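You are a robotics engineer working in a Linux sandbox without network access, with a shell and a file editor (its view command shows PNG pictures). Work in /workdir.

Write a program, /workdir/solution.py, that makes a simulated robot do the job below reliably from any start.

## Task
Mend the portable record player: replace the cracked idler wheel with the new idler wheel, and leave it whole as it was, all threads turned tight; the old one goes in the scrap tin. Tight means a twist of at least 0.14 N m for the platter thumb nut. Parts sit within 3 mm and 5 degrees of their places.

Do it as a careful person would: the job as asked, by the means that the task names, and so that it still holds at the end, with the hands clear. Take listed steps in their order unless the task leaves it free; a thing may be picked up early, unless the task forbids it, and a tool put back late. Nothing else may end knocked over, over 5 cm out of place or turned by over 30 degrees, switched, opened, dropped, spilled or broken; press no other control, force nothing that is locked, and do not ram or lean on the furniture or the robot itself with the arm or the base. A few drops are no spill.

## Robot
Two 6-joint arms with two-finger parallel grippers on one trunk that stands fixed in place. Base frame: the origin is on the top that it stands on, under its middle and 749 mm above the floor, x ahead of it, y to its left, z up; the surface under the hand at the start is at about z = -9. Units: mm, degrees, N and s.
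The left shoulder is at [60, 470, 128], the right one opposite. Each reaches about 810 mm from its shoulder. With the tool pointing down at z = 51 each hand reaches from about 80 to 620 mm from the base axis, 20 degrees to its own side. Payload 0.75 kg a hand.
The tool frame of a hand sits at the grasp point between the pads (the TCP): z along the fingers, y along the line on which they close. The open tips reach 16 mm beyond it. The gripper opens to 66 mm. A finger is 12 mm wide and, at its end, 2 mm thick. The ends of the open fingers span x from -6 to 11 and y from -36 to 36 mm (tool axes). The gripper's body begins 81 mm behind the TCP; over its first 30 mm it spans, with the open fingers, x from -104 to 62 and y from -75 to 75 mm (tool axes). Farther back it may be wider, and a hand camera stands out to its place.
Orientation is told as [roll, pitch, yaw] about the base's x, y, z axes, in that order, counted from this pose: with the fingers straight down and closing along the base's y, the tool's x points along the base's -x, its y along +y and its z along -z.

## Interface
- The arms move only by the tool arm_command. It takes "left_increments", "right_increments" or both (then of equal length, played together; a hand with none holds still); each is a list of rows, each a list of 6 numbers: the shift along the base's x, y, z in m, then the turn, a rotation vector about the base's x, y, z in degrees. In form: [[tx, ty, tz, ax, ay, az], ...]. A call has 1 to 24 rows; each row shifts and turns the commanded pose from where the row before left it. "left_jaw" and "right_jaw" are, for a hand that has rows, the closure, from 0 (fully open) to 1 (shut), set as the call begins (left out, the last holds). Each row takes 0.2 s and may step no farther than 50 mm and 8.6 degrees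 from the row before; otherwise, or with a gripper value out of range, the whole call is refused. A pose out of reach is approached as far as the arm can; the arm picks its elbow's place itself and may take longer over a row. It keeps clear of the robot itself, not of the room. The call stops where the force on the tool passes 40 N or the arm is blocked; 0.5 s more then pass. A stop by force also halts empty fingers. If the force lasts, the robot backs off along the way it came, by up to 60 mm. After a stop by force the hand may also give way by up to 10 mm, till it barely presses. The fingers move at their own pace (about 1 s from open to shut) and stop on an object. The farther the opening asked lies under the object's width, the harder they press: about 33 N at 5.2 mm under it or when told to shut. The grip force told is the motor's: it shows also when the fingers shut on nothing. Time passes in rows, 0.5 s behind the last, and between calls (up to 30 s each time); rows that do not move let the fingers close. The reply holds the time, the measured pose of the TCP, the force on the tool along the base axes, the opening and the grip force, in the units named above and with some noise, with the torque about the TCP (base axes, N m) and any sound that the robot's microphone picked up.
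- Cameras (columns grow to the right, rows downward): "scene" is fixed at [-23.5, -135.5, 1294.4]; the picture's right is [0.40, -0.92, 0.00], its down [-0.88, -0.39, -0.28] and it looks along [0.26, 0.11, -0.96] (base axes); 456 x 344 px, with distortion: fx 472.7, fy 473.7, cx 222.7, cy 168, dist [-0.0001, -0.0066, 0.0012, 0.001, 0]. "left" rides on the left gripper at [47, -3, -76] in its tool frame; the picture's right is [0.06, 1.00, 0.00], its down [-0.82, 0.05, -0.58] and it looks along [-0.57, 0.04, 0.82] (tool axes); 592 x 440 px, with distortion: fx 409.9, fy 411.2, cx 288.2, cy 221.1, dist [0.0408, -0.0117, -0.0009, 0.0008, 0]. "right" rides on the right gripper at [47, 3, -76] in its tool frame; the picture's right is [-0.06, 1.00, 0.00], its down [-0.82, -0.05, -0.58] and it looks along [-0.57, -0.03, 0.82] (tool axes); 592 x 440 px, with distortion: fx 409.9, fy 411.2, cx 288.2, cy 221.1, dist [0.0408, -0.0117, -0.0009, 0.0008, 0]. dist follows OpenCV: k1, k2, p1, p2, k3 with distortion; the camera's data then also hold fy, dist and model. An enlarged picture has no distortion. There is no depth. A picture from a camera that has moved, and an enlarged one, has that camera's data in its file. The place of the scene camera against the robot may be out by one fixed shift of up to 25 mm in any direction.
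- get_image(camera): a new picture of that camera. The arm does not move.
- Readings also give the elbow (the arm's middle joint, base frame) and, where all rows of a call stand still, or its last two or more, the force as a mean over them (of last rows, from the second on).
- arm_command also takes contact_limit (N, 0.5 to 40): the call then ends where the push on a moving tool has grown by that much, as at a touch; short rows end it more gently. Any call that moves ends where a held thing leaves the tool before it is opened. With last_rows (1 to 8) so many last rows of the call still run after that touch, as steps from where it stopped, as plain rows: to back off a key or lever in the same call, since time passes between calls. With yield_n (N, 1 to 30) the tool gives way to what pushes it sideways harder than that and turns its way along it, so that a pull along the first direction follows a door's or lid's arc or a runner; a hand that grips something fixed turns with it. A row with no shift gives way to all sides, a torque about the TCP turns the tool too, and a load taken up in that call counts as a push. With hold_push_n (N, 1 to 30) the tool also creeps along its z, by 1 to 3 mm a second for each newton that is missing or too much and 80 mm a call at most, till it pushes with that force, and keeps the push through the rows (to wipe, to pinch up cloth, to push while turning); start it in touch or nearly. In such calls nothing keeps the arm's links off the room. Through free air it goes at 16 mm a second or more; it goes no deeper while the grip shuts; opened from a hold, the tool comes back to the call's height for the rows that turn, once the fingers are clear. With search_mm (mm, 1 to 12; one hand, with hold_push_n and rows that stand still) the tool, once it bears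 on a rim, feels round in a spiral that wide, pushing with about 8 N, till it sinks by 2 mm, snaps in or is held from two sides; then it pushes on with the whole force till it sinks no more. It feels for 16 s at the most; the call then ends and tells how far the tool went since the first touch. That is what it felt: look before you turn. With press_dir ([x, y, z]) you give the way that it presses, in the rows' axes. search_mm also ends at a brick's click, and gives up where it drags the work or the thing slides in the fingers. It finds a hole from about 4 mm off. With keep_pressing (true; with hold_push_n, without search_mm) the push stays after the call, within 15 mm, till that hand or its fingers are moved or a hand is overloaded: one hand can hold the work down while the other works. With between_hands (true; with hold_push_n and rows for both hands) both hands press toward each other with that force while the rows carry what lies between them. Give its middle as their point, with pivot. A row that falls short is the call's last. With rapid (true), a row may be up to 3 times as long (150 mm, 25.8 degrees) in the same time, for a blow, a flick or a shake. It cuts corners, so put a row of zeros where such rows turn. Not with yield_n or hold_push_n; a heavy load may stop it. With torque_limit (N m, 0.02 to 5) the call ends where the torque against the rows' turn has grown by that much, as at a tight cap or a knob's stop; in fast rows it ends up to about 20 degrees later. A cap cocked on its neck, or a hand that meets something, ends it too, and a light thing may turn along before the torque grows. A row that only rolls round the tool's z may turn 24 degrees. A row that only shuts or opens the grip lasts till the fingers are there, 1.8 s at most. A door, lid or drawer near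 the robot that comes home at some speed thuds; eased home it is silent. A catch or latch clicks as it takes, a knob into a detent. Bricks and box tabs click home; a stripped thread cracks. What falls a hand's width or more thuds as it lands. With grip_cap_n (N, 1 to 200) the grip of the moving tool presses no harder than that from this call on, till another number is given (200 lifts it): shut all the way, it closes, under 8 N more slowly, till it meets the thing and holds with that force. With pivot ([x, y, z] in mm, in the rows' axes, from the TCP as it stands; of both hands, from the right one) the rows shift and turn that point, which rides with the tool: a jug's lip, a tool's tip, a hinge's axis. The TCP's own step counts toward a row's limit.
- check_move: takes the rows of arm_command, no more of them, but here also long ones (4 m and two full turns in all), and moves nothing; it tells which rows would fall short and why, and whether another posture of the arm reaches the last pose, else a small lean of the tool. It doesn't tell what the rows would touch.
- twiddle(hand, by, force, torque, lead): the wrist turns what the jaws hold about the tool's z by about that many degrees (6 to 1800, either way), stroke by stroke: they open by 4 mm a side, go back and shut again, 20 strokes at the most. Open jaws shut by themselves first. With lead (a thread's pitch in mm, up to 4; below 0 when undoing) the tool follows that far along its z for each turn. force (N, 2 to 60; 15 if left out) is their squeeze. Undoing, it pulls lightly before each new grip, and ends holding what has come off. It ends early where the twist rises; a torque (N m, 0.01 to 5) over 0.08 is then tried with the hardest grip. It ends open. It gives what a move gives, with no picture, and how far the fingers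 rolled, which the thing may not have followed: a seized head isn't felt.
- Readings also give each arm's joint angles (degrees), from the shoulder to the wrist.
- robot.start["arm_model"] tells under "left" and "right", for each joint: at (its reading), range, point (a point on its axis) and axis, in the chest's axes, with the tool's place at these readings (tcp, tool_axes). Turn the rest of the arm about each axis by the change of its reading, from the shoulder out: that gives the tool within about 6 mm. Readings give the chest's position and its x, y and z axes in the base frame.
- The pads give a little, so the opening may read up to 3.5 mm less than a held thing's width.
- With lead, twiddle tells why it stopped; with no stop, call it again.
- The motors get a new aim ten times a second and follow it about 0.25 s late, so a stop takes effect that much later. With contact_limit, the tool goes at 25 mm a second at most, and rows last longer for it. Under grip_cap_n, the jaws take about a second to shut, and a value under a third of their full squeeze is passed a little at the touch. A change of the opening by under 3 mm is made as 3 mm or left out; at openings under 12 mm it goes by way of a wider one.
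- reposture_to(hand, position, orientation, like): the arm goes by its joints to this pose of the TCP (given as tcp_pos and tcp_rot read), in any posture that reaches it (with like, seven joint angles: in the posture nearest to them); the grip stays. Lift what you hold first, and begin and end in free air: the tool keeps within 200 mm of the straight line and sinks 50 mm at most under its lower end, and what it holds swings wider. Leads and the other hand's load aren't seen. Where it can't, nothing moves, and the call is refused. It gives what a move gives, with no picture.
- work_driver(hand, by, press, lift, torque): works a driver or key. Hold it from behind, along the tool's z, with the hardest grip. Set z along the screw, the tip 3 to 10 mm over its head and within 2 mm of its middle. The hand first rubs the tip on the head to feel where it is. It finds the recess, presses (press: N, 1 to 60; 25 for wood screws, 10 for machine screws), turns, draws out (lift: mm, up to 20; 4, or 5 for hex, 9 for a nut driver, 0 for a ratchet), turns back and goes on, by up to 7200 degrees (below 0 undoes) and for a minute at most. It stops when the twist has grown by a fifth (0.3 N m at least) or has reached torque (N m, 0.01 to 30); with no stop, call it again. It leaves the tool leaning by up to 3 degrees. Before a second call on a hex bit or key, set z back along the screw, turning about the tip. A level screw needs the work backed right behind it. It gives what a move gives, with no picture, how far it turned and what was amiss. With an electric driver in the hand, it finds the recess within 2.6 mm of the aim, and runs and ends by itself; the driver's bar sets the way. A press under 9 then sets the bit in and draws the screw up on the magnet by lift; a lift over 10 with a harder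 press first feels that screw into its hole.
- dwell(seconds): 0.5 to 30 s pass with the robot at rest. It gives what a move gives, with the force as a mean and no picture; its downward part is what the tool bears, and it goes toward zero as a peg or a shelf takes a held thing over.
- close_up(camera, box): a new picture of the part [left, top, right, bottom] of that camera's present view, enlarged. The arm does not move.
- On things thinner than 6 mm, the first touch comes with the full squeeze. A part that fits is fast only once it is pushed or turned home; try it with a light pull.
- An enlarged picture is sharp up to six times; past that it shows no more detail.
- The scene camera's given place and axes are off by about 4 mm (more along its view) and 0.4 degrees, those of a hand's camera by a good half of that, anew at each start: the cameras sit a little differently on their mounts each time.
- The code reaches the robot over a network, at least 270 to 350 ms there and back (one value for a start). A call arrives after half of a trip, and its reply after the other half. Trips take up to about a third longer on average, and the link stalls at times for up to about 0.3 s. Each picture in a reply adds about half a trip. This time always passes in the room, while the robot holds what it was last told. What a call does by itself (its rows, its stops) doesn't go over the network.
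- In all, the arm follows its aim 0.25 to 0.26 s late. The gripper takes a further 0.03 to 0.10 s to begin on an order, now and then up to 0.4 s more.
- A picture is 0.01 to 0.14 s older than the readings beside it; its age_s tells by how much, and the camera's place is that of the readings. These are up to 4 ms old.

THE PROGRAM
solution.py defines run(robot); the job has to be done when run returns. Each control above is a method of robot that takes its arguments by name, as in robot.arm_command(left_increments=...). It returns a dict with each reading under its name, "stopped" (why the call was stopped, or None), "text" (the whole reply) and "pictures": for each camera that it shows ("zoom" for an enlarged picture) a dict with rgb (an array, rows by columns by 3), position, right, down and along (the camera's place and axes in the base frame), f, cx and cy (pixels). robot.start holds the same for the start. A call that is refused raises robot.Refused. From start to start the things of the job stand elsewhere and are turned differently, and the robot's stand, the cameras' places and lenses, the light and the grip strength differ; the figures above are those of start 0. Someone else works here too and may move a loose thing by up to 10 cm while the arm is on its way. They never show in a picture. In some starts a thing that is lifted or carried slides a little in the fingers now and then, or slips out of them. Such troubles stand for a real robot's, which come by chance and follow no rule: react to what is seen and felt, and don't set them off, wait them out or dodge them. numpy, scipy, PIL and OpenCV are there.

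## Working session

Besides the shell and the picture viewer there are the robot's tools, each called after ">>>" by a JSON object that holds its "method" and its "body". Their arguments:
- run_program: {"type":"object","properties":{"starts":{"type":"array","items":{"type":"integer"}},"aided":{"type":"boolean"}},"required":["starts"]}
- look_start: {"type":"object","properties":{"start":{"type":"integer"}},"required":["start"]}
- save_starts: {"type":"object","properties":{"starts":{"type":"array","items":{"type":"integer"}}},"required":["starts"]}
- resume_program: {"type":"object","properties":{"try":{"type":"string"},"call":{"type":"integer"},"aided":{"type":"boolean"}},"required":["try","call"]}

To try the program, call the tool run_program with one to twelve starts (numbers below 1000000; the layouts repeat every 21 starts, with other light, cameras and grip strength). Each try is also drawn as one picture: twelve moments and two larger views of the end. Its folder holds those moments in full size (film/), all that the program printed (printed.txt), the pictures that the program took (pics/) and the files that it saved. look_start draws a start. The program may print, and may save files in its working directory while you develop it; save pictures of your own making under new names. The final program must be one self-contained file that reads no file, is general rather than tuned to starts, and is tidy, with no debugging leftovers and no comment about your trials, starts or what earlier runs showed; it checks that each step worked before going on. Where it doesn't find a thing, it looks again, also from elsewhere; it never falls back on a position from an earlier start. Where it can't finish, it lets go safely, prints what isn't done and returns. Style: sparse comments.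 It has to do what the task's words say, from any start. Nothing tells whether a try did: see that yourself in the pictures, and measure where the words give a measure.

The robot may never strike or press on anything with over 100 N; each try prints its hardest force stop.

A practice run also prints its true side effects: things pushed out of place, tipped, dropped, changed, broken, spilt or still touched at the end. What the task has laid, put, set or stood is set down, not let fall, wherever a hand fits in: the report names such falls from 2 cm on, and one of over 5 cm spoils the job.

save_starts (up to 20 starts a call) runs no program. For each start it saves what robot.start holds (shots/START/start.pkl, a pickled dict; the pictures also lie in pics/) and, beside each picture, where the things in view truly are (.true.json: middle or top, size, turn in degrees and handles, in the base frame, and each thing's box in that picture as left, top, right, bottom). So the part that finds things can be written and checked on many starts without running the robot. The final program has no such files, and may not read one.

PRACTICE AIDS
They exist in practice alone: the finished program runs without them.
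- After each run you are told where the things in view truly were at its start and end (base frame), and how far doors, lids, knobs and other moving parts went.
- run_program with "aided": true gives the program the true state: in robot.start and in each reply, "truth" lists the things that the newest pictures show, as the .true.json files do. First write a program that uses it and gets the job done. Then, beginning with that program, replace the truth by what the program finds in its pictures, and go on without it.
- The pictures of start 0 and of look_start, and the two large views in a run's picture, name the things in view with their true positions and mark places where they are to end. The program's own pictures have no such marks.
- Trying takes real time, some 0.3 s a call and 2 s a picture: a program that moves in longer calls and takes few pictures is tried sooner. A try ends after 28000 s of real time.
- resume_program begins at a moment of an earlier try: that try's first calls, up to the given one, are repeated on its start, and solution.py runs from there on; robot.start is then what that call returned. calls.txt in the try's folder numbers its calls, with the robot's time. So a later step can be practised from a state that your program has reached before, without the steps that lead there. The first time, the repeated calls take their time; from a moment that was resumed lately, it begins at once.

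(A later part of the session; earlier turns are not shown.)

```bash
cd /workdir && ls -la . dev src runs | head -100 && cat src/10_geom.py && cat src/20_vision.py
```

```text
.:
total 48
drwxr-xr-x  8 agent agent  4096 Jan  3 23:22 .
drwxr-xr-x 22 root  root   4096 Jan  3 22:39 ..
drwxr-xr-x  2 agent agent  4096 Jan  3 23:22 dev
drwxr-xr-x  2 agent agent  4096 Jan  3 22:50 pics
drwxr-xr-x 12 agent agent  4096 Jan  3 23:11 runs
drwxr-xr-x 22 agent agent  4096 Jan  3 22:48 shots
-rw-r--r--  1 agent agent 13424 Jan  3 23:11 solution.py
drwxr-xr-x  2 agent agent  4096 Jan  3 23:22 src
drwxr-xr-x  3 agent agent  4096 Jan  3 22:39 start0

dev:
total 676
drwxr-xr-x 2 agent agent   4096 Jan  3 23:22 .
drwxr-xr-x 8 agent agent   4096 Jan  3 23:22 ..
-rw-r--r-- 1 agent agent   1527 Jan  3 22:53 a1.py
-rw-r--r-- 1 agent agent 602733 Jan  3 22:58 a2.pkl
-rw-r--r-- 1 agent agent   1171 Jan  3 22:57 a2.py
-rw-r--r-- 1 agent agent   1178 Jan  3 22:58 a3.py
-rw-r--r-- 1 agent agent   1525 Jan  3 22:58 a4.py
-rw-r--r-- 1 agent agent    791 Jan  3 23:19 a5.py
-rw-r--r-- 1 agent agent   2049 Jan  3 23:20 a6.py
-rw-r--r-- 1 agent agent    837 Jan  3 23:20 a7.py
-rw-r--r-- 1 agent agent   1569 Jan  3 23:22 a8.py
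-rw-r--r-- 1 agent agent   5503 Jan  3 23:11 arm.py
-rw-r--r-- 1 agent agent   3470 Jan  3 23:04 base.py
-rw-r--r-- 1 agent agent    937 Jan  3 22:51 e1.py
-rw-r--r-- 1 agent agent   1470 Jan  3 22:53 e2.py
-rw-r--r-- 1 agent agent    912 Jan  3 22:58 e3.py
-rw-r--r-- 1 agent agent   1254 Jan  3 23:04 e4.py
-rw-r--r-- 1 agent agent   1510 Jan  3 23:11 e5.py
-rw-r--r-- 1 agent agent    860 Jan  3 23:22 h.py
-rw-r--r-- 1 agent agent   1132 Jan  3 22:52 mont.py
-rw-r--r-- 1 agent agent   2941 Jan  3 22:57 vis.py

runs:
total 48
drwxr-xr-x 12 agent agent 4096 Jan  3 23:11 .
drwxr-xr-x  8 agent agent 4096 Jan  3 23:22 ..
drwxr-xr-x  3 agent agent 4096 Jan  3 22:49 002_start1
drwxr-xr-x  4 agent agent 4096 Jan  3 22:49 003_start13
drwxr-xr-x  4 agent agent 4096 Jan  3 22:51 004_start0
drwxr-xr-x  4 agent agent 4096 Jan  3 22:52 005_start0
drwxr-xr-x  4 agent agent 4096 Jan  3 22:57 006_start10
drwxr-xr-x  4 agent agent 4096 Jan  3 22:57 006_start3
drwxr-xr-x  4 agent agent 4096 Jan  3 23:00 007_start0
drwxr-xr-x  4 agent agent 4096 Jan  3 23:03 008_start0
drwxr-xr-x  4 agent agent 4096 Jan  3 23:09 009_start0
drwxr-xr-x  4 agent agent 4096 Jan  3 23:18 010_start0

src:
total 20
drwxr-xr-x 2 agent agent 4096 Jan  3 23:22 .
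drwxr-xr-x 8 agent agent 4096 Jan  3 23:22 ..
-rw-r--r-- 1 agent agent 1734 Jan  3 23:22 10_geom.py
-rw-r--r-- 1 agent agent 7743 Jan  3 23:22 20_vision.py
"""Replaces the idler wheel of the portable record player.

Lengths are in mm. Poses are 4x4 matrices in the base frame, corrected by a calibration
that both hand cameras make on the platter's rings. A part's origin is the middle of its foot.
"""
import cv2
import numpy as np
from scipy.ndimage import gaussian_filter1d
from scipy.optimize import least_squares
from scipy.spatial.transform import Rotation

UP = np.array([0.0, 0.0, 1.0])
DOWN = np.diag([-1.0, 1.0, -1.0])
OPEN = 66.0
TIP = 16.0


class Trouble(Exception):
    """A step did not work out."""


class Slipped(Trouble):
    """The part is no longer between the fingers."""


# ---------------------------------------------------------------- geometry

def turn(vector):
    return cv2.Rodrigues(np.asarray(vector, float))[0]


def turn_of(R):
    return Rotation.from_matrix(R).as_rotvec()


def pose(p=(0, 0, 0), R=np.eye(3)):
    T = np.eye(4)
    T[:3, :3], T[:3, 3] = R, p
    return T


def inverse(T):
    return pose(-T[:3, :3].T @ T[:3, 3], T[:3, :3].T)


def apply(T, points):
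    return np.asarray(points) @ T[:3, :3].T + T[:3, 3]


def shifted(T, shift):
    return pose(T[:3, 3] + shift, T[:3, :3])


def unit(v):
    v = np.asarray(v, float)
    return v / np.maximum(np.linalg.norm(v, axis=-1, keepdims=True), 1e-9)


def apart(a, b):
    return float(np.hypot(a[0] - b[0], a[1] - b[1]))


def tilt(T):
    return float(np.degrees(np.arccos(np.clip(T[2, 2], -1, 1))))


def aim(yaw, lean=0.0):
    """Tool axes with the fingers down, leaning toward the heading yaw."""
    return Rotation.from_euler("yz", [-lean, yaw], degrees=True).as_matrix() @ DOWN


def grid(*axes):
    return np.stack(np.meshgrid(*axes), -1).reshape(-1, len(axes)).astype(float)


# ---------------------------------------------------------------- pictures

GREY, GOLD = 0, 1


class View:
    """A picture with its lens and the camera's pose."""

    def __init__(self, picture, gain=1.0):
        self.rgb = (np.asarray(picture["rgb"]) * gain).astype(np.float32)
        r, g, b = cv2.split(self.rgb)
        self.layers = np.dstack([(r + g + b) / 3, (r + g) / 2 - 1.3 * b])
        self.free = np.ones(r.shape, np.float32)
        self.size = np.array(r.shape[::-1])
        self.f = np.array([picture["f"], picture.get("fy", picture["f"])])
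        self.c = np.array([picture["cx"], picture["cy"]])
        self.dist = np.array(picture.get("dist", np.zeros(5)), float)
        axes = np.array([picture["right"], picture["down"], picture["along"]]).T
        self.T = pose(picture["position"], Rotation.from_matrix(axes).as_matrix())

    def pixels(self, points):
        P = apply(inverse(self.T), points)
        depth = np.maximum(P[..., 2], 1.0)
        x, y = P[..., 0] / depth, P[..., 1] / depth
        k1, k2, p1, p2, k3 = self.dist
        r = np.minimum(x * x + y * y, 1.5)
        g = 1 + r * (k1 + r * (k2 + r * k3)) + np.clip(2 * (p1 * y + p2 * x), -0.1, 0.1)
        return np.stack([x * g + p2 * r, y * g + p1 * r], -1) * self.f + self.c

    def on_level(self, uv, z):
        K = np.array([[self.f[0], 0, self.c[0]], [0, self.f[1], self.c[1]], [0, 0, 1]])
        n = cv2.undistortPoints(np.asarray(uv, float).reshape(-1, 1, 2), K, self.dist)[:, 0]
        rays = np.c_[n, np.ones(len(n))] @ self.T[:3, :3].T
        return self.T[:3, 3] + rays * (z - self.T[2, 3]) / np.minimum(rays[:, 2:], -0.05)

    def scale(self, point):
        return self.f[0] / max(apply(inverse(self.T), point)[2], 30.0)

    def read(self, image, points):
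        return sample(image, self.pixels(points))

    def sees(self, points):
        return self.read(self.free, points) > 0.99

    def hide(self, corners):
        hull = cv2.convexHull(np.clip(self.pixels(corners), -2e4, 2e4).astype(np.int32))
        cv2.fillConvexPoly(self.free, hull, 0)


def sample(image, uv):
    flat = uv.reshape(-1, 2).astype(np.float32)
    rows = np.resize(flat, (len(flat) // 1024 + 1, 1024, 2))
    values = cv2.remap(image, rows, None, cv2.INTER_LINEAR).reshape(-1, *image.shape[2:])
    return values[:len(flat)].reshape(uv.shape[:-1] + image.shape[2:])


def ring(radius, z=0.0, count=48):
    a = np.arange(count) * 2 * np.pi / count
    return np.c_[radius * np.cos(a), radius * np.sin(a), np.full(count, z)]


def edge_rows(points, outward, along, layer, sign):
    """Edge samples; sign tells whether the layer grows (+1) or falls (-1) outward."""
    columns = [np.broadcast_to(c, (len(points), len(np.atleast_2d(c)[0])))
               for c in (points, outward, along, [layer, sign])]
    return np.hstack(columns)


class Turned:
    """The visible edges of a turned part."""

    def __init__(self, circles, walls=(), solids=()):
        self.circles, self.walls, self.solids = circles, walls, solids

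    def edges(self, eye):
        rows = []
        for radius, z, layer, sign in self.circles:
            out = ring(1.0, count=48 if radius > 8 else 20)
            rows.append(edge_rows(out * radius + UP * z, out, np.cross(UP, out), layer, sign))
        for radius, low, high, layer, sign in self.walls:
            off_axis = np.hypot(eye[0], eye[1])
            for side in (-1, 1) if off_axis > 1.5 * radius else ():
                a = np.arctan2(eye[1], eye[0]) + side * np.arccos(radius / off_axis)
                out = np.array([np.cos(a), np.sin(a), 0])
                line = out * radius + np.outer(np.arange(low, high, 1.5), UP)
                rows.append(edge_rows(line, out, UP, layer, sign))
        rows = np.vstack(rows)
        for radius, low, high in self.solids:
            P, ray = rows[:, :3], eye - rows[:, :3]
            enter, leave = np.sort((np.array([[low + 0.1], [high - 0.1]]) - P[:, 2]) / ray[:, 2], 0)
            nearest = -np.sum(P[:, :2] * ray[:, :2], 1) / (np.sum(ray[:, :2] ** 2, 1) + 1e-9)
            t = np.clip(nearest, np.maximum(enter, 0), leave)
            inside = np.hypot(*(P + t[:, None] * ray)[:, :2].T) < radius - 0.03
            rows = rows[~(inside & (leave > 0))]
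        return rows


def contrast(view, shape, T, shifts, width):
    """How well the shape's edges show in the picture at each of the shifted places."""
    E = shape.edges(apply(inverse(T), view.T[:3, 3]))
    E = E[::len(E) // 100 + 1]
    outer, inner = (view.pixels(apply(T, E[:, :3] + side * width * E[:, 3:6]) + shifts[:, None])
                    for side in (1, -1))
    step = sample(view.layers, outer) - sample(view.layers, inner)
    step = step[:, np.arange(len(E)), E[:, 9].astype(int)] * E[:, 10]
    return (np.tanh(step / 25) * sample(view.free, outer) * sample(view.free, inner)).mean(1)


def edge_offsets(view, uv, normal, E, span):
    t = np.arange(-span - 3, span + 3.01, 0.5)
    line = uv[:, None] + normal[:, None] * t[:, None]
    i = np.arange(len(E))
    profile = sample(view.layers, line)[i, :, E[:, 9].astype(int)] * E[:, 10:11]
    slope = gaussian_filter1d(profile, 1.6, axis=1, order=1) * 2
    k = np.argmax(slope[:, 5:-5], 1) + 5
    a, b, c = slope[i, k - 1], slope[i, k], slope[i, k + 1]
    seen = sample(view.free, line[:, [2, len(t) // 2, -3]]).min(1) > 0.99
    found = seen & (b >= a) & (b >= c) & (b > 2.0)
    return t[k] + found * 0.25 * (a - c) / np.minimum(a - 2 * b + c, -1e-6), found, seen


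def fit(view, shape, T, search=4.0, height=0.02, slant=0.02):
    """Fits a shape's pose to a picture, and gives the share of its edges that agree.

    search, height and slant tell how far it may be off sideways, in height and in degrees.
    """
    start = T
    pitch = max(0.8, 1.2 / view.scale(T[:3, 3]))
    if search:
        span = np.arange(-search, search + 0.01, pitch)
        sight = unit(view.T[:3, 3] - T[:3, 3])
        depths = np.linspace(-height, height, 2 * int(min(height / 2.5, 5)) + 1) * (height >= 2.5)
        shifts = grid(span, span, depths) @ np.array([[1, 0, 0], [0, 1, 0], sight])
        T = shifted(T, shifts[np.argmax(contrast(view, shape, T, shifts, 1.2 * pitch))])
    scale = view.scale(T[:3, 3])
    share = 0.0
    for span in (2.0, 1.5, 1.0, 0.6, 0.4):
        span = max(span * scale, 1.5 + span)
        E = shape.edges(apply(inverse(T), view.T[:3, 3]))
        uv, out, ahead = (view.pixels(apply(T, E[:, :3] + 0.1 * d)) for d in (0, E[:, 3:6], E[:, 6:9]))
        normal = unit(ahead - uv)[:, ::-1] * [1, -1]
        normal *= np.sign(np.sum((out - uv) * normal, 1))[:, None]
        offset, found, seen = edge_offsets(view, uv, normal, E, span)
        if found.sum() < 10:
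            return T, 0.0

        def moved(x):
            return pose(T[:3, 3] + x[:3], T[:3, :3] @ turn([x[3] / 50, x[4] / 50, 0]))

        def misfit(x):
            U = moved(x)
            gap = np.sum((view.pixels(apply(U, E[:, :3])) - uv) * normal, 1) - offset
            return gap + x[5] * E[:, 10]

        x = np.zeros(6)
        for _ in range(3):
            weight = found / np.sqrt(1 + (misfit(x) / (0.25 * span)) ** 2)

            def residual(y):
                U = moved(y)
                return np.r_[misfit(y) * weight / 1.5, (U[2, 3] - start[2, 3]) / height,
                             np.degrees(U[:3, 2] - start[:3, 2]) / slant, y[5] / 0.3, y[:2] / 20]

            r = residual(x)
            J = np.array([(residual(x + 0.01 * e) - r) / 0.01 for e in np.eye(6)]).T
            x -= np.linalg.lstsq(J, r, rcond=None)[0]
        agree = found & (np.abs(misfit(x)) < max(0.7, 0.2 * scale))
        share = agree.sum() / max(seen.sum(), 0.45 * len(E))
        T = moved(x)
    return T, share
```

```bash
cd /workdir && cat dev/base.py dev/arm.py dev/e4.py dev/e5.py dev/h.py dev/a8.py
```

```text
import numpy as np, cv2, pickle
from scipy.spatial.transform import Rotation as Rot
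DOWN = np.diag([-1.0, 1.0, -1.0])
def rv(v): return Rot.from_rotvec(v).as_matrix()
def logr(R): return Rot.from_matrix(R).as_rotvec()
def pose(R=None, p=(0,0,0)):
    T=np.eye(4); T[:3,3]=p
    if R is not None: T[:3,:3]=R
    return T
def inv(T): return pose(T[:3,:3].T, -T[:3,:3].T@T[:3,3])
def xf(T,P): return np.asarray(P)@T[:3,:3].T+T[:3,3]
def unit(v): v=np.asarray(v,float); return v/np.linalg.norm(v,axis=-1,keepdims=True)
def read_pose(r,side): return pose(Rot.from_euler('xyz',r[side+'_tcp_rot'],degrees=True).as_matrix()@DOWN, r[side+'_tcp_pos'])
def aim(yaw,lean=0.0):
    return Rot.from_euler('yz',[-lean,yaw],degrees=True).as_matrix()@DOWN
class Chain:
    def __init__(s,start,side):
        m=start['arm_model'][side]
        C=pose(np.array(start['chest axes']).T,start['chest position'])
        use=[i for i,a in enumerate(m['axis']) if np.linalg.norm(a)>.5]
        s.use=use
        s.q0=np.radians(np.array(m['at'])[use]); s.lim=np.radians(np.array(m['range'])[use])
        C=pose(None,[0,0,round(start['chest position'][2])])
        s.pt=xf(C,np.array(m['point'])[use]); s.ax=unit(np.array(m['axis'])[use])@C[:3,:3].T
        s.T0=C@pose(Rot.from_matrix(np.array(m['tool_axes']).T).as_matrix(),m['tcp'])
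    def fk(s,q,jac=False):
        T=np.eye(4); A=[];P=[]
        for a,p,d in zip(s.ax,s.pt,q-s.q0):
            A.append(T[:3,:3]@a);P.append(xf(T,p))
            R=cv2.Rodrigues(a*d)[0]; T=T@pose(R,p-R@p)
        T=T@s.T0
        if not jac: return T
        A=np.array(A); J=np.hstack([np.cross(A,T[:3,3]-np.array(P)),A]).T
        return T,J
    def ik(s,G,q=None):
        q=s.q0.copy() if q is None else q.copy()
        for i in range(60):
            T,J=s.fk(q,True)
            e=np.r_[G[:3,3]-T[:3,3],logr(G[:3,:3]@T[:3,:3].T)*300]
            if np.abs(e).max()<1e-3: return q
            J[3:]*=300
            d=np.linalg.solve(J.T@J+4*np.eye(6),J.T@e)
            q+=d*min(1,.3/np.abs(d).max())
        return None
class Log:
    def __init__(s,robot): s.n=0; s.r=robot; s.start=robot.start; s.Refused=robot.Refused; s.f=open('log.pkl','wb'); s.put('start',{},robot.start)
    def put(s,*a): pickle.dump(a,s.f); s.f.flush()
    def __getattr__(s,n):
        def f(**k):
            r=getattr(s.r,n)(**k); s.put(n,k,r); s.n+=1; return r
        return f
def load(d):
    f=open(d+'/log.pkl','rb'); o=[]
    while 1:
        try: o.append(pickle.load(f))
        except EOFError: return o
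class Arm0:
    def __init__(s,robot,side):
        s.robot=robot; s.side=side; s.last=robot.start; s.cmd=read_pose(robot.start,side)
    @property
    def T(s): return read_pose(s.last,s.side)
    def show(s,tag=''):
        r=s.last;k=s.side
        print(tag,r['t'],'cmd',s.cmd[:3,3].round(1).tolist(),r[k+'_tcp_pos'],r[k+'_tcp_rot'],r[k+'_ft_force'],r[k+'_ft_torque'],r[k+'_opening'],r[k+'_grip_force'],r['stopped'])
    def go(s,p,R=None,step=25,still=1,jaw=None,**k):
        R=s.cmd[:3,:3] if R is None else R
        d=np.array(p,float)-s.cmd[:3,3]; w=np.degrees(logr(R@s.cmd[:3,:3].T))
        n=int(max(1,np.ceil(np.linalg.norm(d)/step),np.ceil(np.linalg.norm(w)/7)))
        rows=[list(np.r_[d/1000,w]/n)]*n+[[0]*6]*still
        if jaw is not None: k[s.side+'_jaw']=jaw
        while rows:
            s.last=s.robot.arm_command(**{s.side+'_increments':rows[:24]},**k); rows=rows[24:]
        s.cmd=pose(R,p); s.show()
        return s.last
np.set_printoptions(precision=2,suppress=True,linewidth=200)
class Arm:
    def __init__(s,robot,side):
        s.robot=robot; s.side=side; s.ch=Chain(robot.start,side); s.q=s.ch.q0.copy()
        s.X0=inv(s.ch.T0)@View(robot.start['pictures'][side]).T
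        s.X=s.X0.copy(); s.off=np.zeros(6); s.qc=None; s.last=robot.start
        s.edge=np.radians([[-.15,-2.4,-.55,-.3,-.42,-.15],[.2,-.2,.1,.3,.42,.15]])
        s.obs=[]; s.synced=False; s.sg=1 if side=='left' else -1
    def get(s,k): return s.last[s.side+'_'+k]
    def take(s,r):
        s.last=r; s.q=s.ch.ik(read_pose(r,s.side),np.radians(r[s.side+'_joint angles'])[s.ch.use]); return r
    @property
    def T(s): return s.ch.fk(s.q+s.off)
    def ik(s,G,q=None): return s.ch.ik(G,(s.q if q is None else q)+s.off)-s.off
    def bearing(s,p): return np.degrees(np.arctan2(p[1]-s.ch.pt[1][1],p[0]-s.ch.pt[1][0]))
    def jump(s,G):
        q=s.ik(G); C=s.ch.fk(q)
        s.take(s.robot.reposture_to(hand=s.side,position=list(C[:3,3]),orientation=list(Rot.from_matrix(C[:3,:3]@DOWN).as_euler('xyz',degrees=True)),like=list(np.insert(np.degrees(q),2,0))))
        s.qc=q; s.synced=True
    def show(s,tag,G=None):
        e='' if G is None else 'err %s %s'%((s.T[:3,3]-G[:3,3]).round(1),np.degrees(logr(s.T[:3,:3]@G[:3,:3].T)).round(1))
        print(s.side[0],tag,s.last['t'],s.T[:3,3].round(1),e,'qe',np.degrees(s.qc-s.q),s.get('ft_force'),s.get('ft_torque')[2],s.get('opening'),s.get('grip_force'),s.last['stopped'] or '')
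    def move(s,G,step=25,jaw=None,still=0,**k):
        T=s.T; d=G[:3,3]-T[:3,3]; w=logr(G[:3,:3]@T[:3,:3].T)
        n=int(max(1,np.ceil(np.linalg.norm(d)/step),np.ceil(np.degrees(np.linalg.norm(w))/6)))
        Q=[s.q]
        for i in range(1,n+1): Q.append(s.ik(pose(rv(w*i/n)@T[:3,:3],T[:3,3]+d*i/n),Q[-1]))
        e=s.qc-s.q; C=[]; ref=s.q.copy(); way=np.zeros(6)
        for i in range(1,n+1):
            dq=Q[i]-ref; mv=np.abs(dq)>np.radians(.04)
            new=np.where(mv,np.where(dq>0,s.edge[1],s.edge[0]),e); way=np.where(mv,np.where(way*dq>0,way+dq,dq),way)
            if np.abs(new-e).max()>np.radians(1): C.append(ref+e+.85*(new-e))
            ref=np.where(mv,Q[i],ref); e=new; C.append(ref+e)
        rows=[]; A=s.ch.fk(s.qc)
        for c in C:
            B=s.ch.fk(c); rows.append(list(np.r_[(B[:3,3]-A[:3,3])/1000,np.degrees(logr(B[:3,:3]@A[:3,:3].T))])); A=B
        rows+=[[0]*6]*still
        if jaw is not None: k[s.side+'_jaw']=jaw
        while rows:
            r=s.take(s.robot.arm_command(**{s.side+'_increments':rows[:24]},**k)); rows=rows[24:]
            if r['stopped'] or 'out of reach' in r['text']:
                s.lost(); s.show('STOP',G); return r
        s.qc=C[-1]
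        for j in range(6):
            if abs(way[j])>np.radians(.5):
                i=int(way[j]>0)
                if s.synced: s.edge[i,j]+=.4*(s.qc[j]-s.q[j]-s.edge[i,j])
                else: s.qc[j]=s.q[j]+s.edge[i,j]
        s.show('mv',G); return r
    def lost(s): s.qc=s.q.copy(); s.synced=False
    def settle(s,G,tol=.5,n=5):
        for i in range(n):
            e=s.T[:3,3]-G[:3,3]
            if np.hypot(*e[:2])<tol and abs(e[2])<3*tol: break
            s.move(G)
    def jaw(s,width,n=5,**k):
        s.take(s.robot.arm_command(**{s.side+'_increments':[[0]*6]*n,s.side+'_jaw':1-width/66},**k)); s.show('jaw')
    def look(s,box=None):
        r=s.robot.get_image(camera=s.side) if box is None else s.robot.close_up(camera=s.side,box=[int(b) for b in box])
        v=View(list(r['pictures'].values())[0]); v.q=s.ch.ik(v.T@inv(s.X0),s.q); v.T=s.ch.fk(v.q+s.off)@s.X; v.truth={t['name']:t for t in r.get('truth',[])}
        return v
    def calibrate(s,c):
        def res(p):
            X=bump(s.X0,np.r_[p[6:9],np.radians(p[9:12])]); r=[]
            for q,T in s.obs:
                W=s.ch.fk(q+np.radians(p[:6]))@X@T; r.append(np.r_[(W[:3,3]-c-p[12:])/.3,np.degrees(W[:2,2])/.05])
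            return np.r_[np.ravel(r),p[:6]/[1.2,.5,.5,2.5,2.5,2],p[6:9]/1.5,p[9:12]/.2,p[12:]/30]
        o=least_squares(res,np.zeros(15),loss='soft_l1'); p=o.x
        s.off=np.radians(p[:6]); s.X=bump(s.X0,np.r_[p[6:9],np.radians(p[9:12])]); print('cal',p,o.cost)
        return c+p[12:]
    def save(s): return {k:v for k,v in s.__dict__.items() if k not in('robot','ch')}

    def joints(s,dq,step=8,jaw=None,still=0,**k):
        dq=np.radians(dq); n=int(np.ceil(np.degrees(np.abs(dq).max())/step)); rows=[]; A=s.ch.fk(s.qc)
        for i in range(1,n+1):
            B=s.ch.fk(s.qc+dq*i/n); rows.append(list(np.r_[(B[:3,3]-A[:3,3])/1000,np.degrees(logr(B[:3,:3]@A[:3,:3].T))])); A=B
        rows+=[[0]*6]*still
        if jaw is not None: k[s.side+'_jaw']=jaw
        s.qc=s.qc+dq
        while rows:
            r=s.take(s.robot.arm_command(**{s.side+'_increments':rows[:24]},**k)); rows=rows[24:]
            if r['stopped'] or 'out of reach' in r['text']:
                s.show('STOP'); s.lost(); return r
        s.show('jt'); return r
    def roll(s,to,step=20,**k): return s.joints([0,0,0,0,0,s.sg*to-np.degrees(s.qc[5])],step,**k)
def keep(name,robot,*arms,**k):
    pickle.dump((robot.start,[a.save() for a in arms],k),open(name+'.pkl','wb')); print('KEEP',name,robot.n)
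def back(robot,path):
    st,sv,k=pickle.load(open('/workdir/runs/'+path+'.pkl','rb')); now=robot.start; robot.start=st
    A=[Arm(robot,x['side']) for x in sv]
    for a,x in zip(A,sv): a.__dict__.update(x); a.take(a.last)
    return A,k

import builtins
def print(*a): builtins.print(*a,file=open('o.txt','a'))
def run(robot):
    robot=Log(robot)
    L=Arm(robot,'left'); R=Arm(robot,'right')
    tr={t['name']:t for t in robot.start['truth']}
    c=np.array(tr['turntable platter']['centre'])
    R.jump(pose(aim(20),[300,-330,240]))
    yaw=L.bearing(c); first=True
    for dy,ln,dist in((0,0,170),(50,10,130),(0,25,130),(-50,10,130),(0,0,100)):
        Rm=aim(yaw+dy,ln); G=pose(Rm,c-Rm@unit([-40,0,76])*dist)
        L.jump(G) if first else L.move(G,still=2); first=False
        v=L.look(); T,n=fit_rings(v,inv(v.T)@pose(None,c)); L.obs.append((v.q,T)); c=L.calibrate(c)
    up=np.array([0,0,1.]); Rm=aim(yaw)
    top=c+up*31
    L.move(pose(Rm,top+up*25),jaw=1-44/66)
    L.move(pose(Rm,top+up*5),step=5); L.settle(pose(Rm,top+up*5),tol=1)
    keep('a',robot,L,R,c=c)
    for i in range(8):
        L.roll(-150); L.jaw(0,grip_cap_n=20); L.roll(150,step=15)
        z=L.T[2,3]; e=np.degrees(L.qc-L.q)[1]
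        L.joints([0,-3.0-e,0,0,0,0],step=1)
        v=L.look(); print(v.truth['platter thumb nut'],L.T[2,3]-z)
        if L.T[2,3]-z>3: break
        L.joints([0,2.0,0,0,0,0],step=1); L.jaw(38)
    keep('b',robot,L,R,c=c)
    L.move(pose(Rm,top+up*40),step=5); L.look()
    robot.close_up(camera='scene',box=[150,100,230,160])
    keep('c',robot,L,R,c=c)
def run(robot):
    robot=Log(robot)
    (L,R),k=back(robot,'009_start0/b'); c=k['c']
    up=np.array([0,0,1.]); yaw=L.bearing(c); Rm=aim(yaw); top=c+up*31
    L.roll(0); L.jaw(0,grip_cap_n=20)
    L.move(pose(Rm,top+up*50),step=8); L.look()
    zb=c[2]-83
    p=np.array([290,400,zb+20.]); Rn=aim(L.bearing(p))
    L.move(pose(Rn,[*p[:2],top[2]+40]),step=40); L.move(pose(Rn,p+up*12)); 
    for i in range(5): L.move(pose(Rn,p+up*(6-3*i)),step=2)
    v=L.look(); print(v.truth['platter thumb nut'])
    L.jaw(56); L.move(pose(Rn,p+up*60)); v=L.look(); print(v.truth['platter thumb nut'])
    L.move(pose(Rn,p+up*140)); L.move(pose(Rm,c+up*60),step=40); L.look([200,60,380,195])
    L.move(pose(Rm,c+up*19),step=8); L.settle(pose(Rm,c+up*19),tol=1)
    L.jaw(0,grip_cap_n=200); L.look()
    keep('d',robot,L,R,c=c)
    for h in (5,15,30,60):
        L.move(pose(Rm,c+up*(19+h)),step=5); print([t for t in L.last['truth'] if t['name']=='turntable platter'])
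    L.look()
    p=np.array([410,345,zb+34.]); Rn=aim(L.bearing(p))
    L.move(pose(Rn,[*p[:2],c[2]+79]),step=30); L.move(pose(Rn,p+up*14)); 
    for i in range(5): L.move(pose(Rn,p+up*(6-3*i)),step=2)
    L.jaw(66); L.move(pose(Rn,p+up*130)); v=L.look(); print(v.truth['turntable platter'])
    keep('e',robot,L,R,c=c)
    for dy,ln,dist in((0,-10,170),(50,10,100),(0,25,100),(-50,10,100)):
        Rv=aim(yaw+dy,ln); G=pose(Rv,c-Rv@unit([-55,0,76])*dist+up*15)
        L.move(G,still=2); L.look(); L.look([170,80,410,260])
    keep('f',robot,L,R,c=c)
import pickle,glob,os,sys
sys.path.insert(0,'/workdir/dev')
from mont import mont
for f in sorted(glob.glob('/workdir/src/[0-8]*.py')): exec(compile(open(f).read(),f,'exec'))
np.set_printoptions(precision=2,suppress=True,linewidth=200)
def load(d):
    f=open(glob.glob('/workdir/runs/'+d)[0]+'/log.pkl','rb'); o=[]
    while 1:
        try: o.append(pickle.load(f))
        except Exception: return o
def draw(v,items,k=2):
    im=cv2.resize(np.clip(v.rgb*(0.6+0.4*v.free[...,None])+[0,0,40]*(1-v.free[...,None]),0,255).astype(np.uint8)[:,:,::-1],None,fx=k,fy=k,interpolation=cv2.INTER_CUBIC)
    for sh,T in items:
        P=sh if isinstance(sh,np.ndarray) else sh.edges(apply(inverse(T),v.T[:3,3]))[:,:3]
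        for p in v.pixels(apply(T,P)): cv2.circle(im,tuple(np.clip(((p+.5)*k-.5)*16,-1e6,1e6).astype(int)),20,(0,255,0),-1,cv2.LINE_AA,4)
    return im
exec(open('base.py').read()); bpose=pose; C0=Chain; G0=dict(globals())
import importlib.util
import base
exec(open('h.py').read())
st,sv,k=pickle.load(open('../runs/010_start0/f.pkl','rb')); c=k['c']; a=sv[0]; ch=base.Chain(st,'left')
V=[]
for n,kw,r in load('010*'):
    if 'left_joint angles' in r: q=np.radians(r['left_joint angles'])[ch.use]
    if n in('get_image','close_up'):
        v=View(list(r['pictures'].values())[0]); q=ch.ik(v.T@inverse(a['X0']),q); v.T=ch.fk(q+a['off'])@a['X']; v.tool=ch.fk(q+a['off']); V.append(v)
print(c)
def tri(obs):
    A=np.zeros((3,3));b=np.zeros(3)
    for i,x,y in obs:
        v=V[i]; uv=(np.array([x%440,y%327])+.5)*(592/440 if v.size[1]==440 else 444/327)-.5
        o=v.T[:3,3]; d=unit(v.on_level(uv,0)[0]-o); M=np.eye(3)-np.outer(d,d); A+=M;b+=M@o
    P=np.linalg.solve(A,b); return apply(inverse(pose([*c[:2],c[2]-82.5],turn([0,0,np.radians(-101.4)]))),P)
if __name__=='__main__':
  print('tip',tri([(7,1528,489),(8,201,906),(10,1080,913),(12,203,1226),(14,1076,1241)]))
  print('wheel',tri([(8,190,725),(10,1247,714),(11,1522,708),(13,573,1071)]))
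  print('capstan',tri([(8,258,745),(10,1271,789),(11,1568,716),(13,604,1049)]))
  print('corner',tri([(7,1481,629),(13,739,1229)]))
  print('armend',tri([(7,1486,612),(11,1489,859),(13,740,1237)]))
  print('pillar',tri([(7,1474,587),(11,1474,853),(13,714,1228)]))
  W=pose([*c[:2],c[2]-82.5],turn([0,0,np.radians(-101.4)]))
  for z in(85,92,100): print([apply(inverse(W),V[13].on_level((np.array(p)-[440,981])*592/440,z)[0]) for p in((550,1236),(584,1240),(612,1231))])
```

```bash
cd /workdir && cat dev/mont.py && cat runs/010_start0/calls.txt | tail -30 && python3 dev/mont.py 010 1:40 4 440; cd dev && python3 a8.py; cat ../shots/0/pics/000_scene.true.json | head -c 3000
```

```text
import sys,glob,cv2,numpy as np,os
def mont(fs,out='/workdir/pics/m.png',cols=4,w=480):
    ims=[]
    for f in fs:
        im=cv2.imread(f) if isinstance(f,str) else f
        h=int(w*440/592)
        s=min(w/im.shape[1],h/im.shape[0]); im=cv2.resize(im,None,fx=s,fy=s,interpolation=cv2.INTER_AREA if s<1 else cv2.INTER_CUBIC)
        c=np.zeros((h,w,3),np.uint8); c[:im.shape[0],:im.shape[1]]=im[:h,:w]
        if isinstance(f,str): cv2.putText(c,os.path.basename(f)[:-4],(3,14),0,0.5,(0,255,255),1)
        ims.append(c)
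    while len(ims)%cols: ims.append(ims[0]*0)
    cv2.imwrite(out,np.vstack([np.hstack(ims[i:i+cols]) for i in range(0,len(ims),cols)]))
if __name__=='__main__':
    d=sorted(glob.glob('/workdir/runs/*'))[-1] if sys.argv[1]=='-' else glob.glob('/workdir/runs/%03d_*'%int(sys.argv[1]))[0]
    fs=sorted(glob.glob(d+'/pics/*.png'))
    if len(sys.argv)>2:
        sel=eval('np.r_[%s]'%sys.argv[2]); fs=[f for f in fs if int(os.path.basename(f).split('_')[0]) in sel]
    cols=int(sys.argv[3]) if len(sys.argv)>3 else 4
    w=int(sys.argv[4]) if len(sys.argv)>4 else 440
    mont(fs,cols=min(cols,len(fs)),w=w)
90 184.8 s arm_command
91 187.0 s arm_command
92 187.3 s get_image
93 188.9 s arm_command
94 190.3 s arm_command
95 192.2 s arm_command
96 194.6 s arm_command
97 194.9 s get_image
98 197.5 s arm_command
99 199.6 s arm_command
100 201.2 s arm_command
101 202.2 s arm_command
102 203.2 s arm_command
103 204.4 s arm_command
104 205.7 s arm_command
105 207.9 s arm_command
106 210.1 s arm_command
107 210.4 s get_image
108 213.8 s arm_command
109 214.2 s get_image
110 214.7 s close_up
111 218.2 s arm_command
112 218.6 s get_image
113 219.1 s close_up
114 222.4 s arm_command
115 222.8 s get_image
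116 223.2 s close_up
117 226.7 s arm_command
118 227.0 s get_image
119 227.5 s close_up
[337.06 125.15  82.79]
tip [ -0.35  -0.13 106.09]
wheel [-30.29 -46.35  75.19]
capstan [-45.38 -26.66  73.86]
corner [157.41 112.33  74.86]
armend [138.53 100.91  79.3 ]
pillar [125.71  68.58  81.29]
[array([154.7 , -89.84,  84.71]), array([160.86, -56.85,  84.71]), array([140.96, -27.83,  84.71])]
[array([141.44, -85.88,  91.71]), array([147.32, -54.41,  91.71]), array([128.34, -26.73,  91.71])]
[array([126.29, -81.35,  99.71]), array([131.85, -51.62,  99.71]), array([113.91, -25.47,  99.71])]
{"time_s": 0.0, "things": [{"name": "portable record player", "centre": [334.0, 89.0, 54.0], "size": [280.0, 230.0, 108.0], "yaw": -100.0, "tilt": 0, "foot_top_z": [0.0, 108.0], "box": [134, 102, 250, 217]}, {"name": "new idler wheel", "centre": [281.0, -180.0, 12.0], "size": [40.0, 40.0, 8.0], "yaw": -95.0, "tilt": 0, "foot_top_z": [8.0, 16.0], "box": [274, 205, 289, 220]}, {"name": "turntable platter", "centre": [348.0, 122.0, 83.0], "size": [160.0, 160.0, 30.0], "yaw": -100.0, "tilt": 0, "foot_top_z": [68.0, 98.0], "box": [161, 113, 220, 169]}, {"name": "platter thumb nut", "centre": [348.0, 122.0, 106.0], "size": [26.0, 26.0, 14.0], "yaw": -100.0, "tilt": 0, "foot_top_z": [99.0, 113.0], "box": [185, 131, 195, 141]}, {"name": "phono scrap", "top": [369.0, -198.0, 4.0], "size": [104.0, 79.0], "yaw": -89.0}, {"name": "record player project board", "centre": [356.0, 56.0, 2.0], "size": [920.0, 320.0, 22.0], "yaw": -94.0, "tilt": 0, "foot_top_z": [-9.0, 13.0], "box": [52, 45, 385, 281]}, {"name": "scrap tin", "centre": [369.0, -198.0, 11.0], "size": [110.0, 85.0, 22.0], "yaw": -89.0, "tilt": 0, "foot_top_z": [0.0, 22.0], "box": [296, 169, 323, 200]}, {"name": "record player leaflet", "centre": [625.0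, 39.0, 124.0], "size": [420.0, 193.0, 265.0], "yaw": -94.0, "tilt": 0, "foot_top_z": [-9.0, 257.0], "box": [184, -11, 351, 138]}]}Traceback (most recent call last):
  File "/workdir/dev/mont.py", line 20, in <module>
    mont(fs,cols=min(cols,len(fs)),w=w)
    ~~~~^^^^^^^^^^^^^^^^^^^^^^^^^^^^^^^
  File "/workdir/dev/mont.py", line 11, in mont
    while len(ims)%cols: ims.append(ims[0]*0)
          ~~~~~~~~^~~~~
ZeroDivisionError: integer modulo by zero
```

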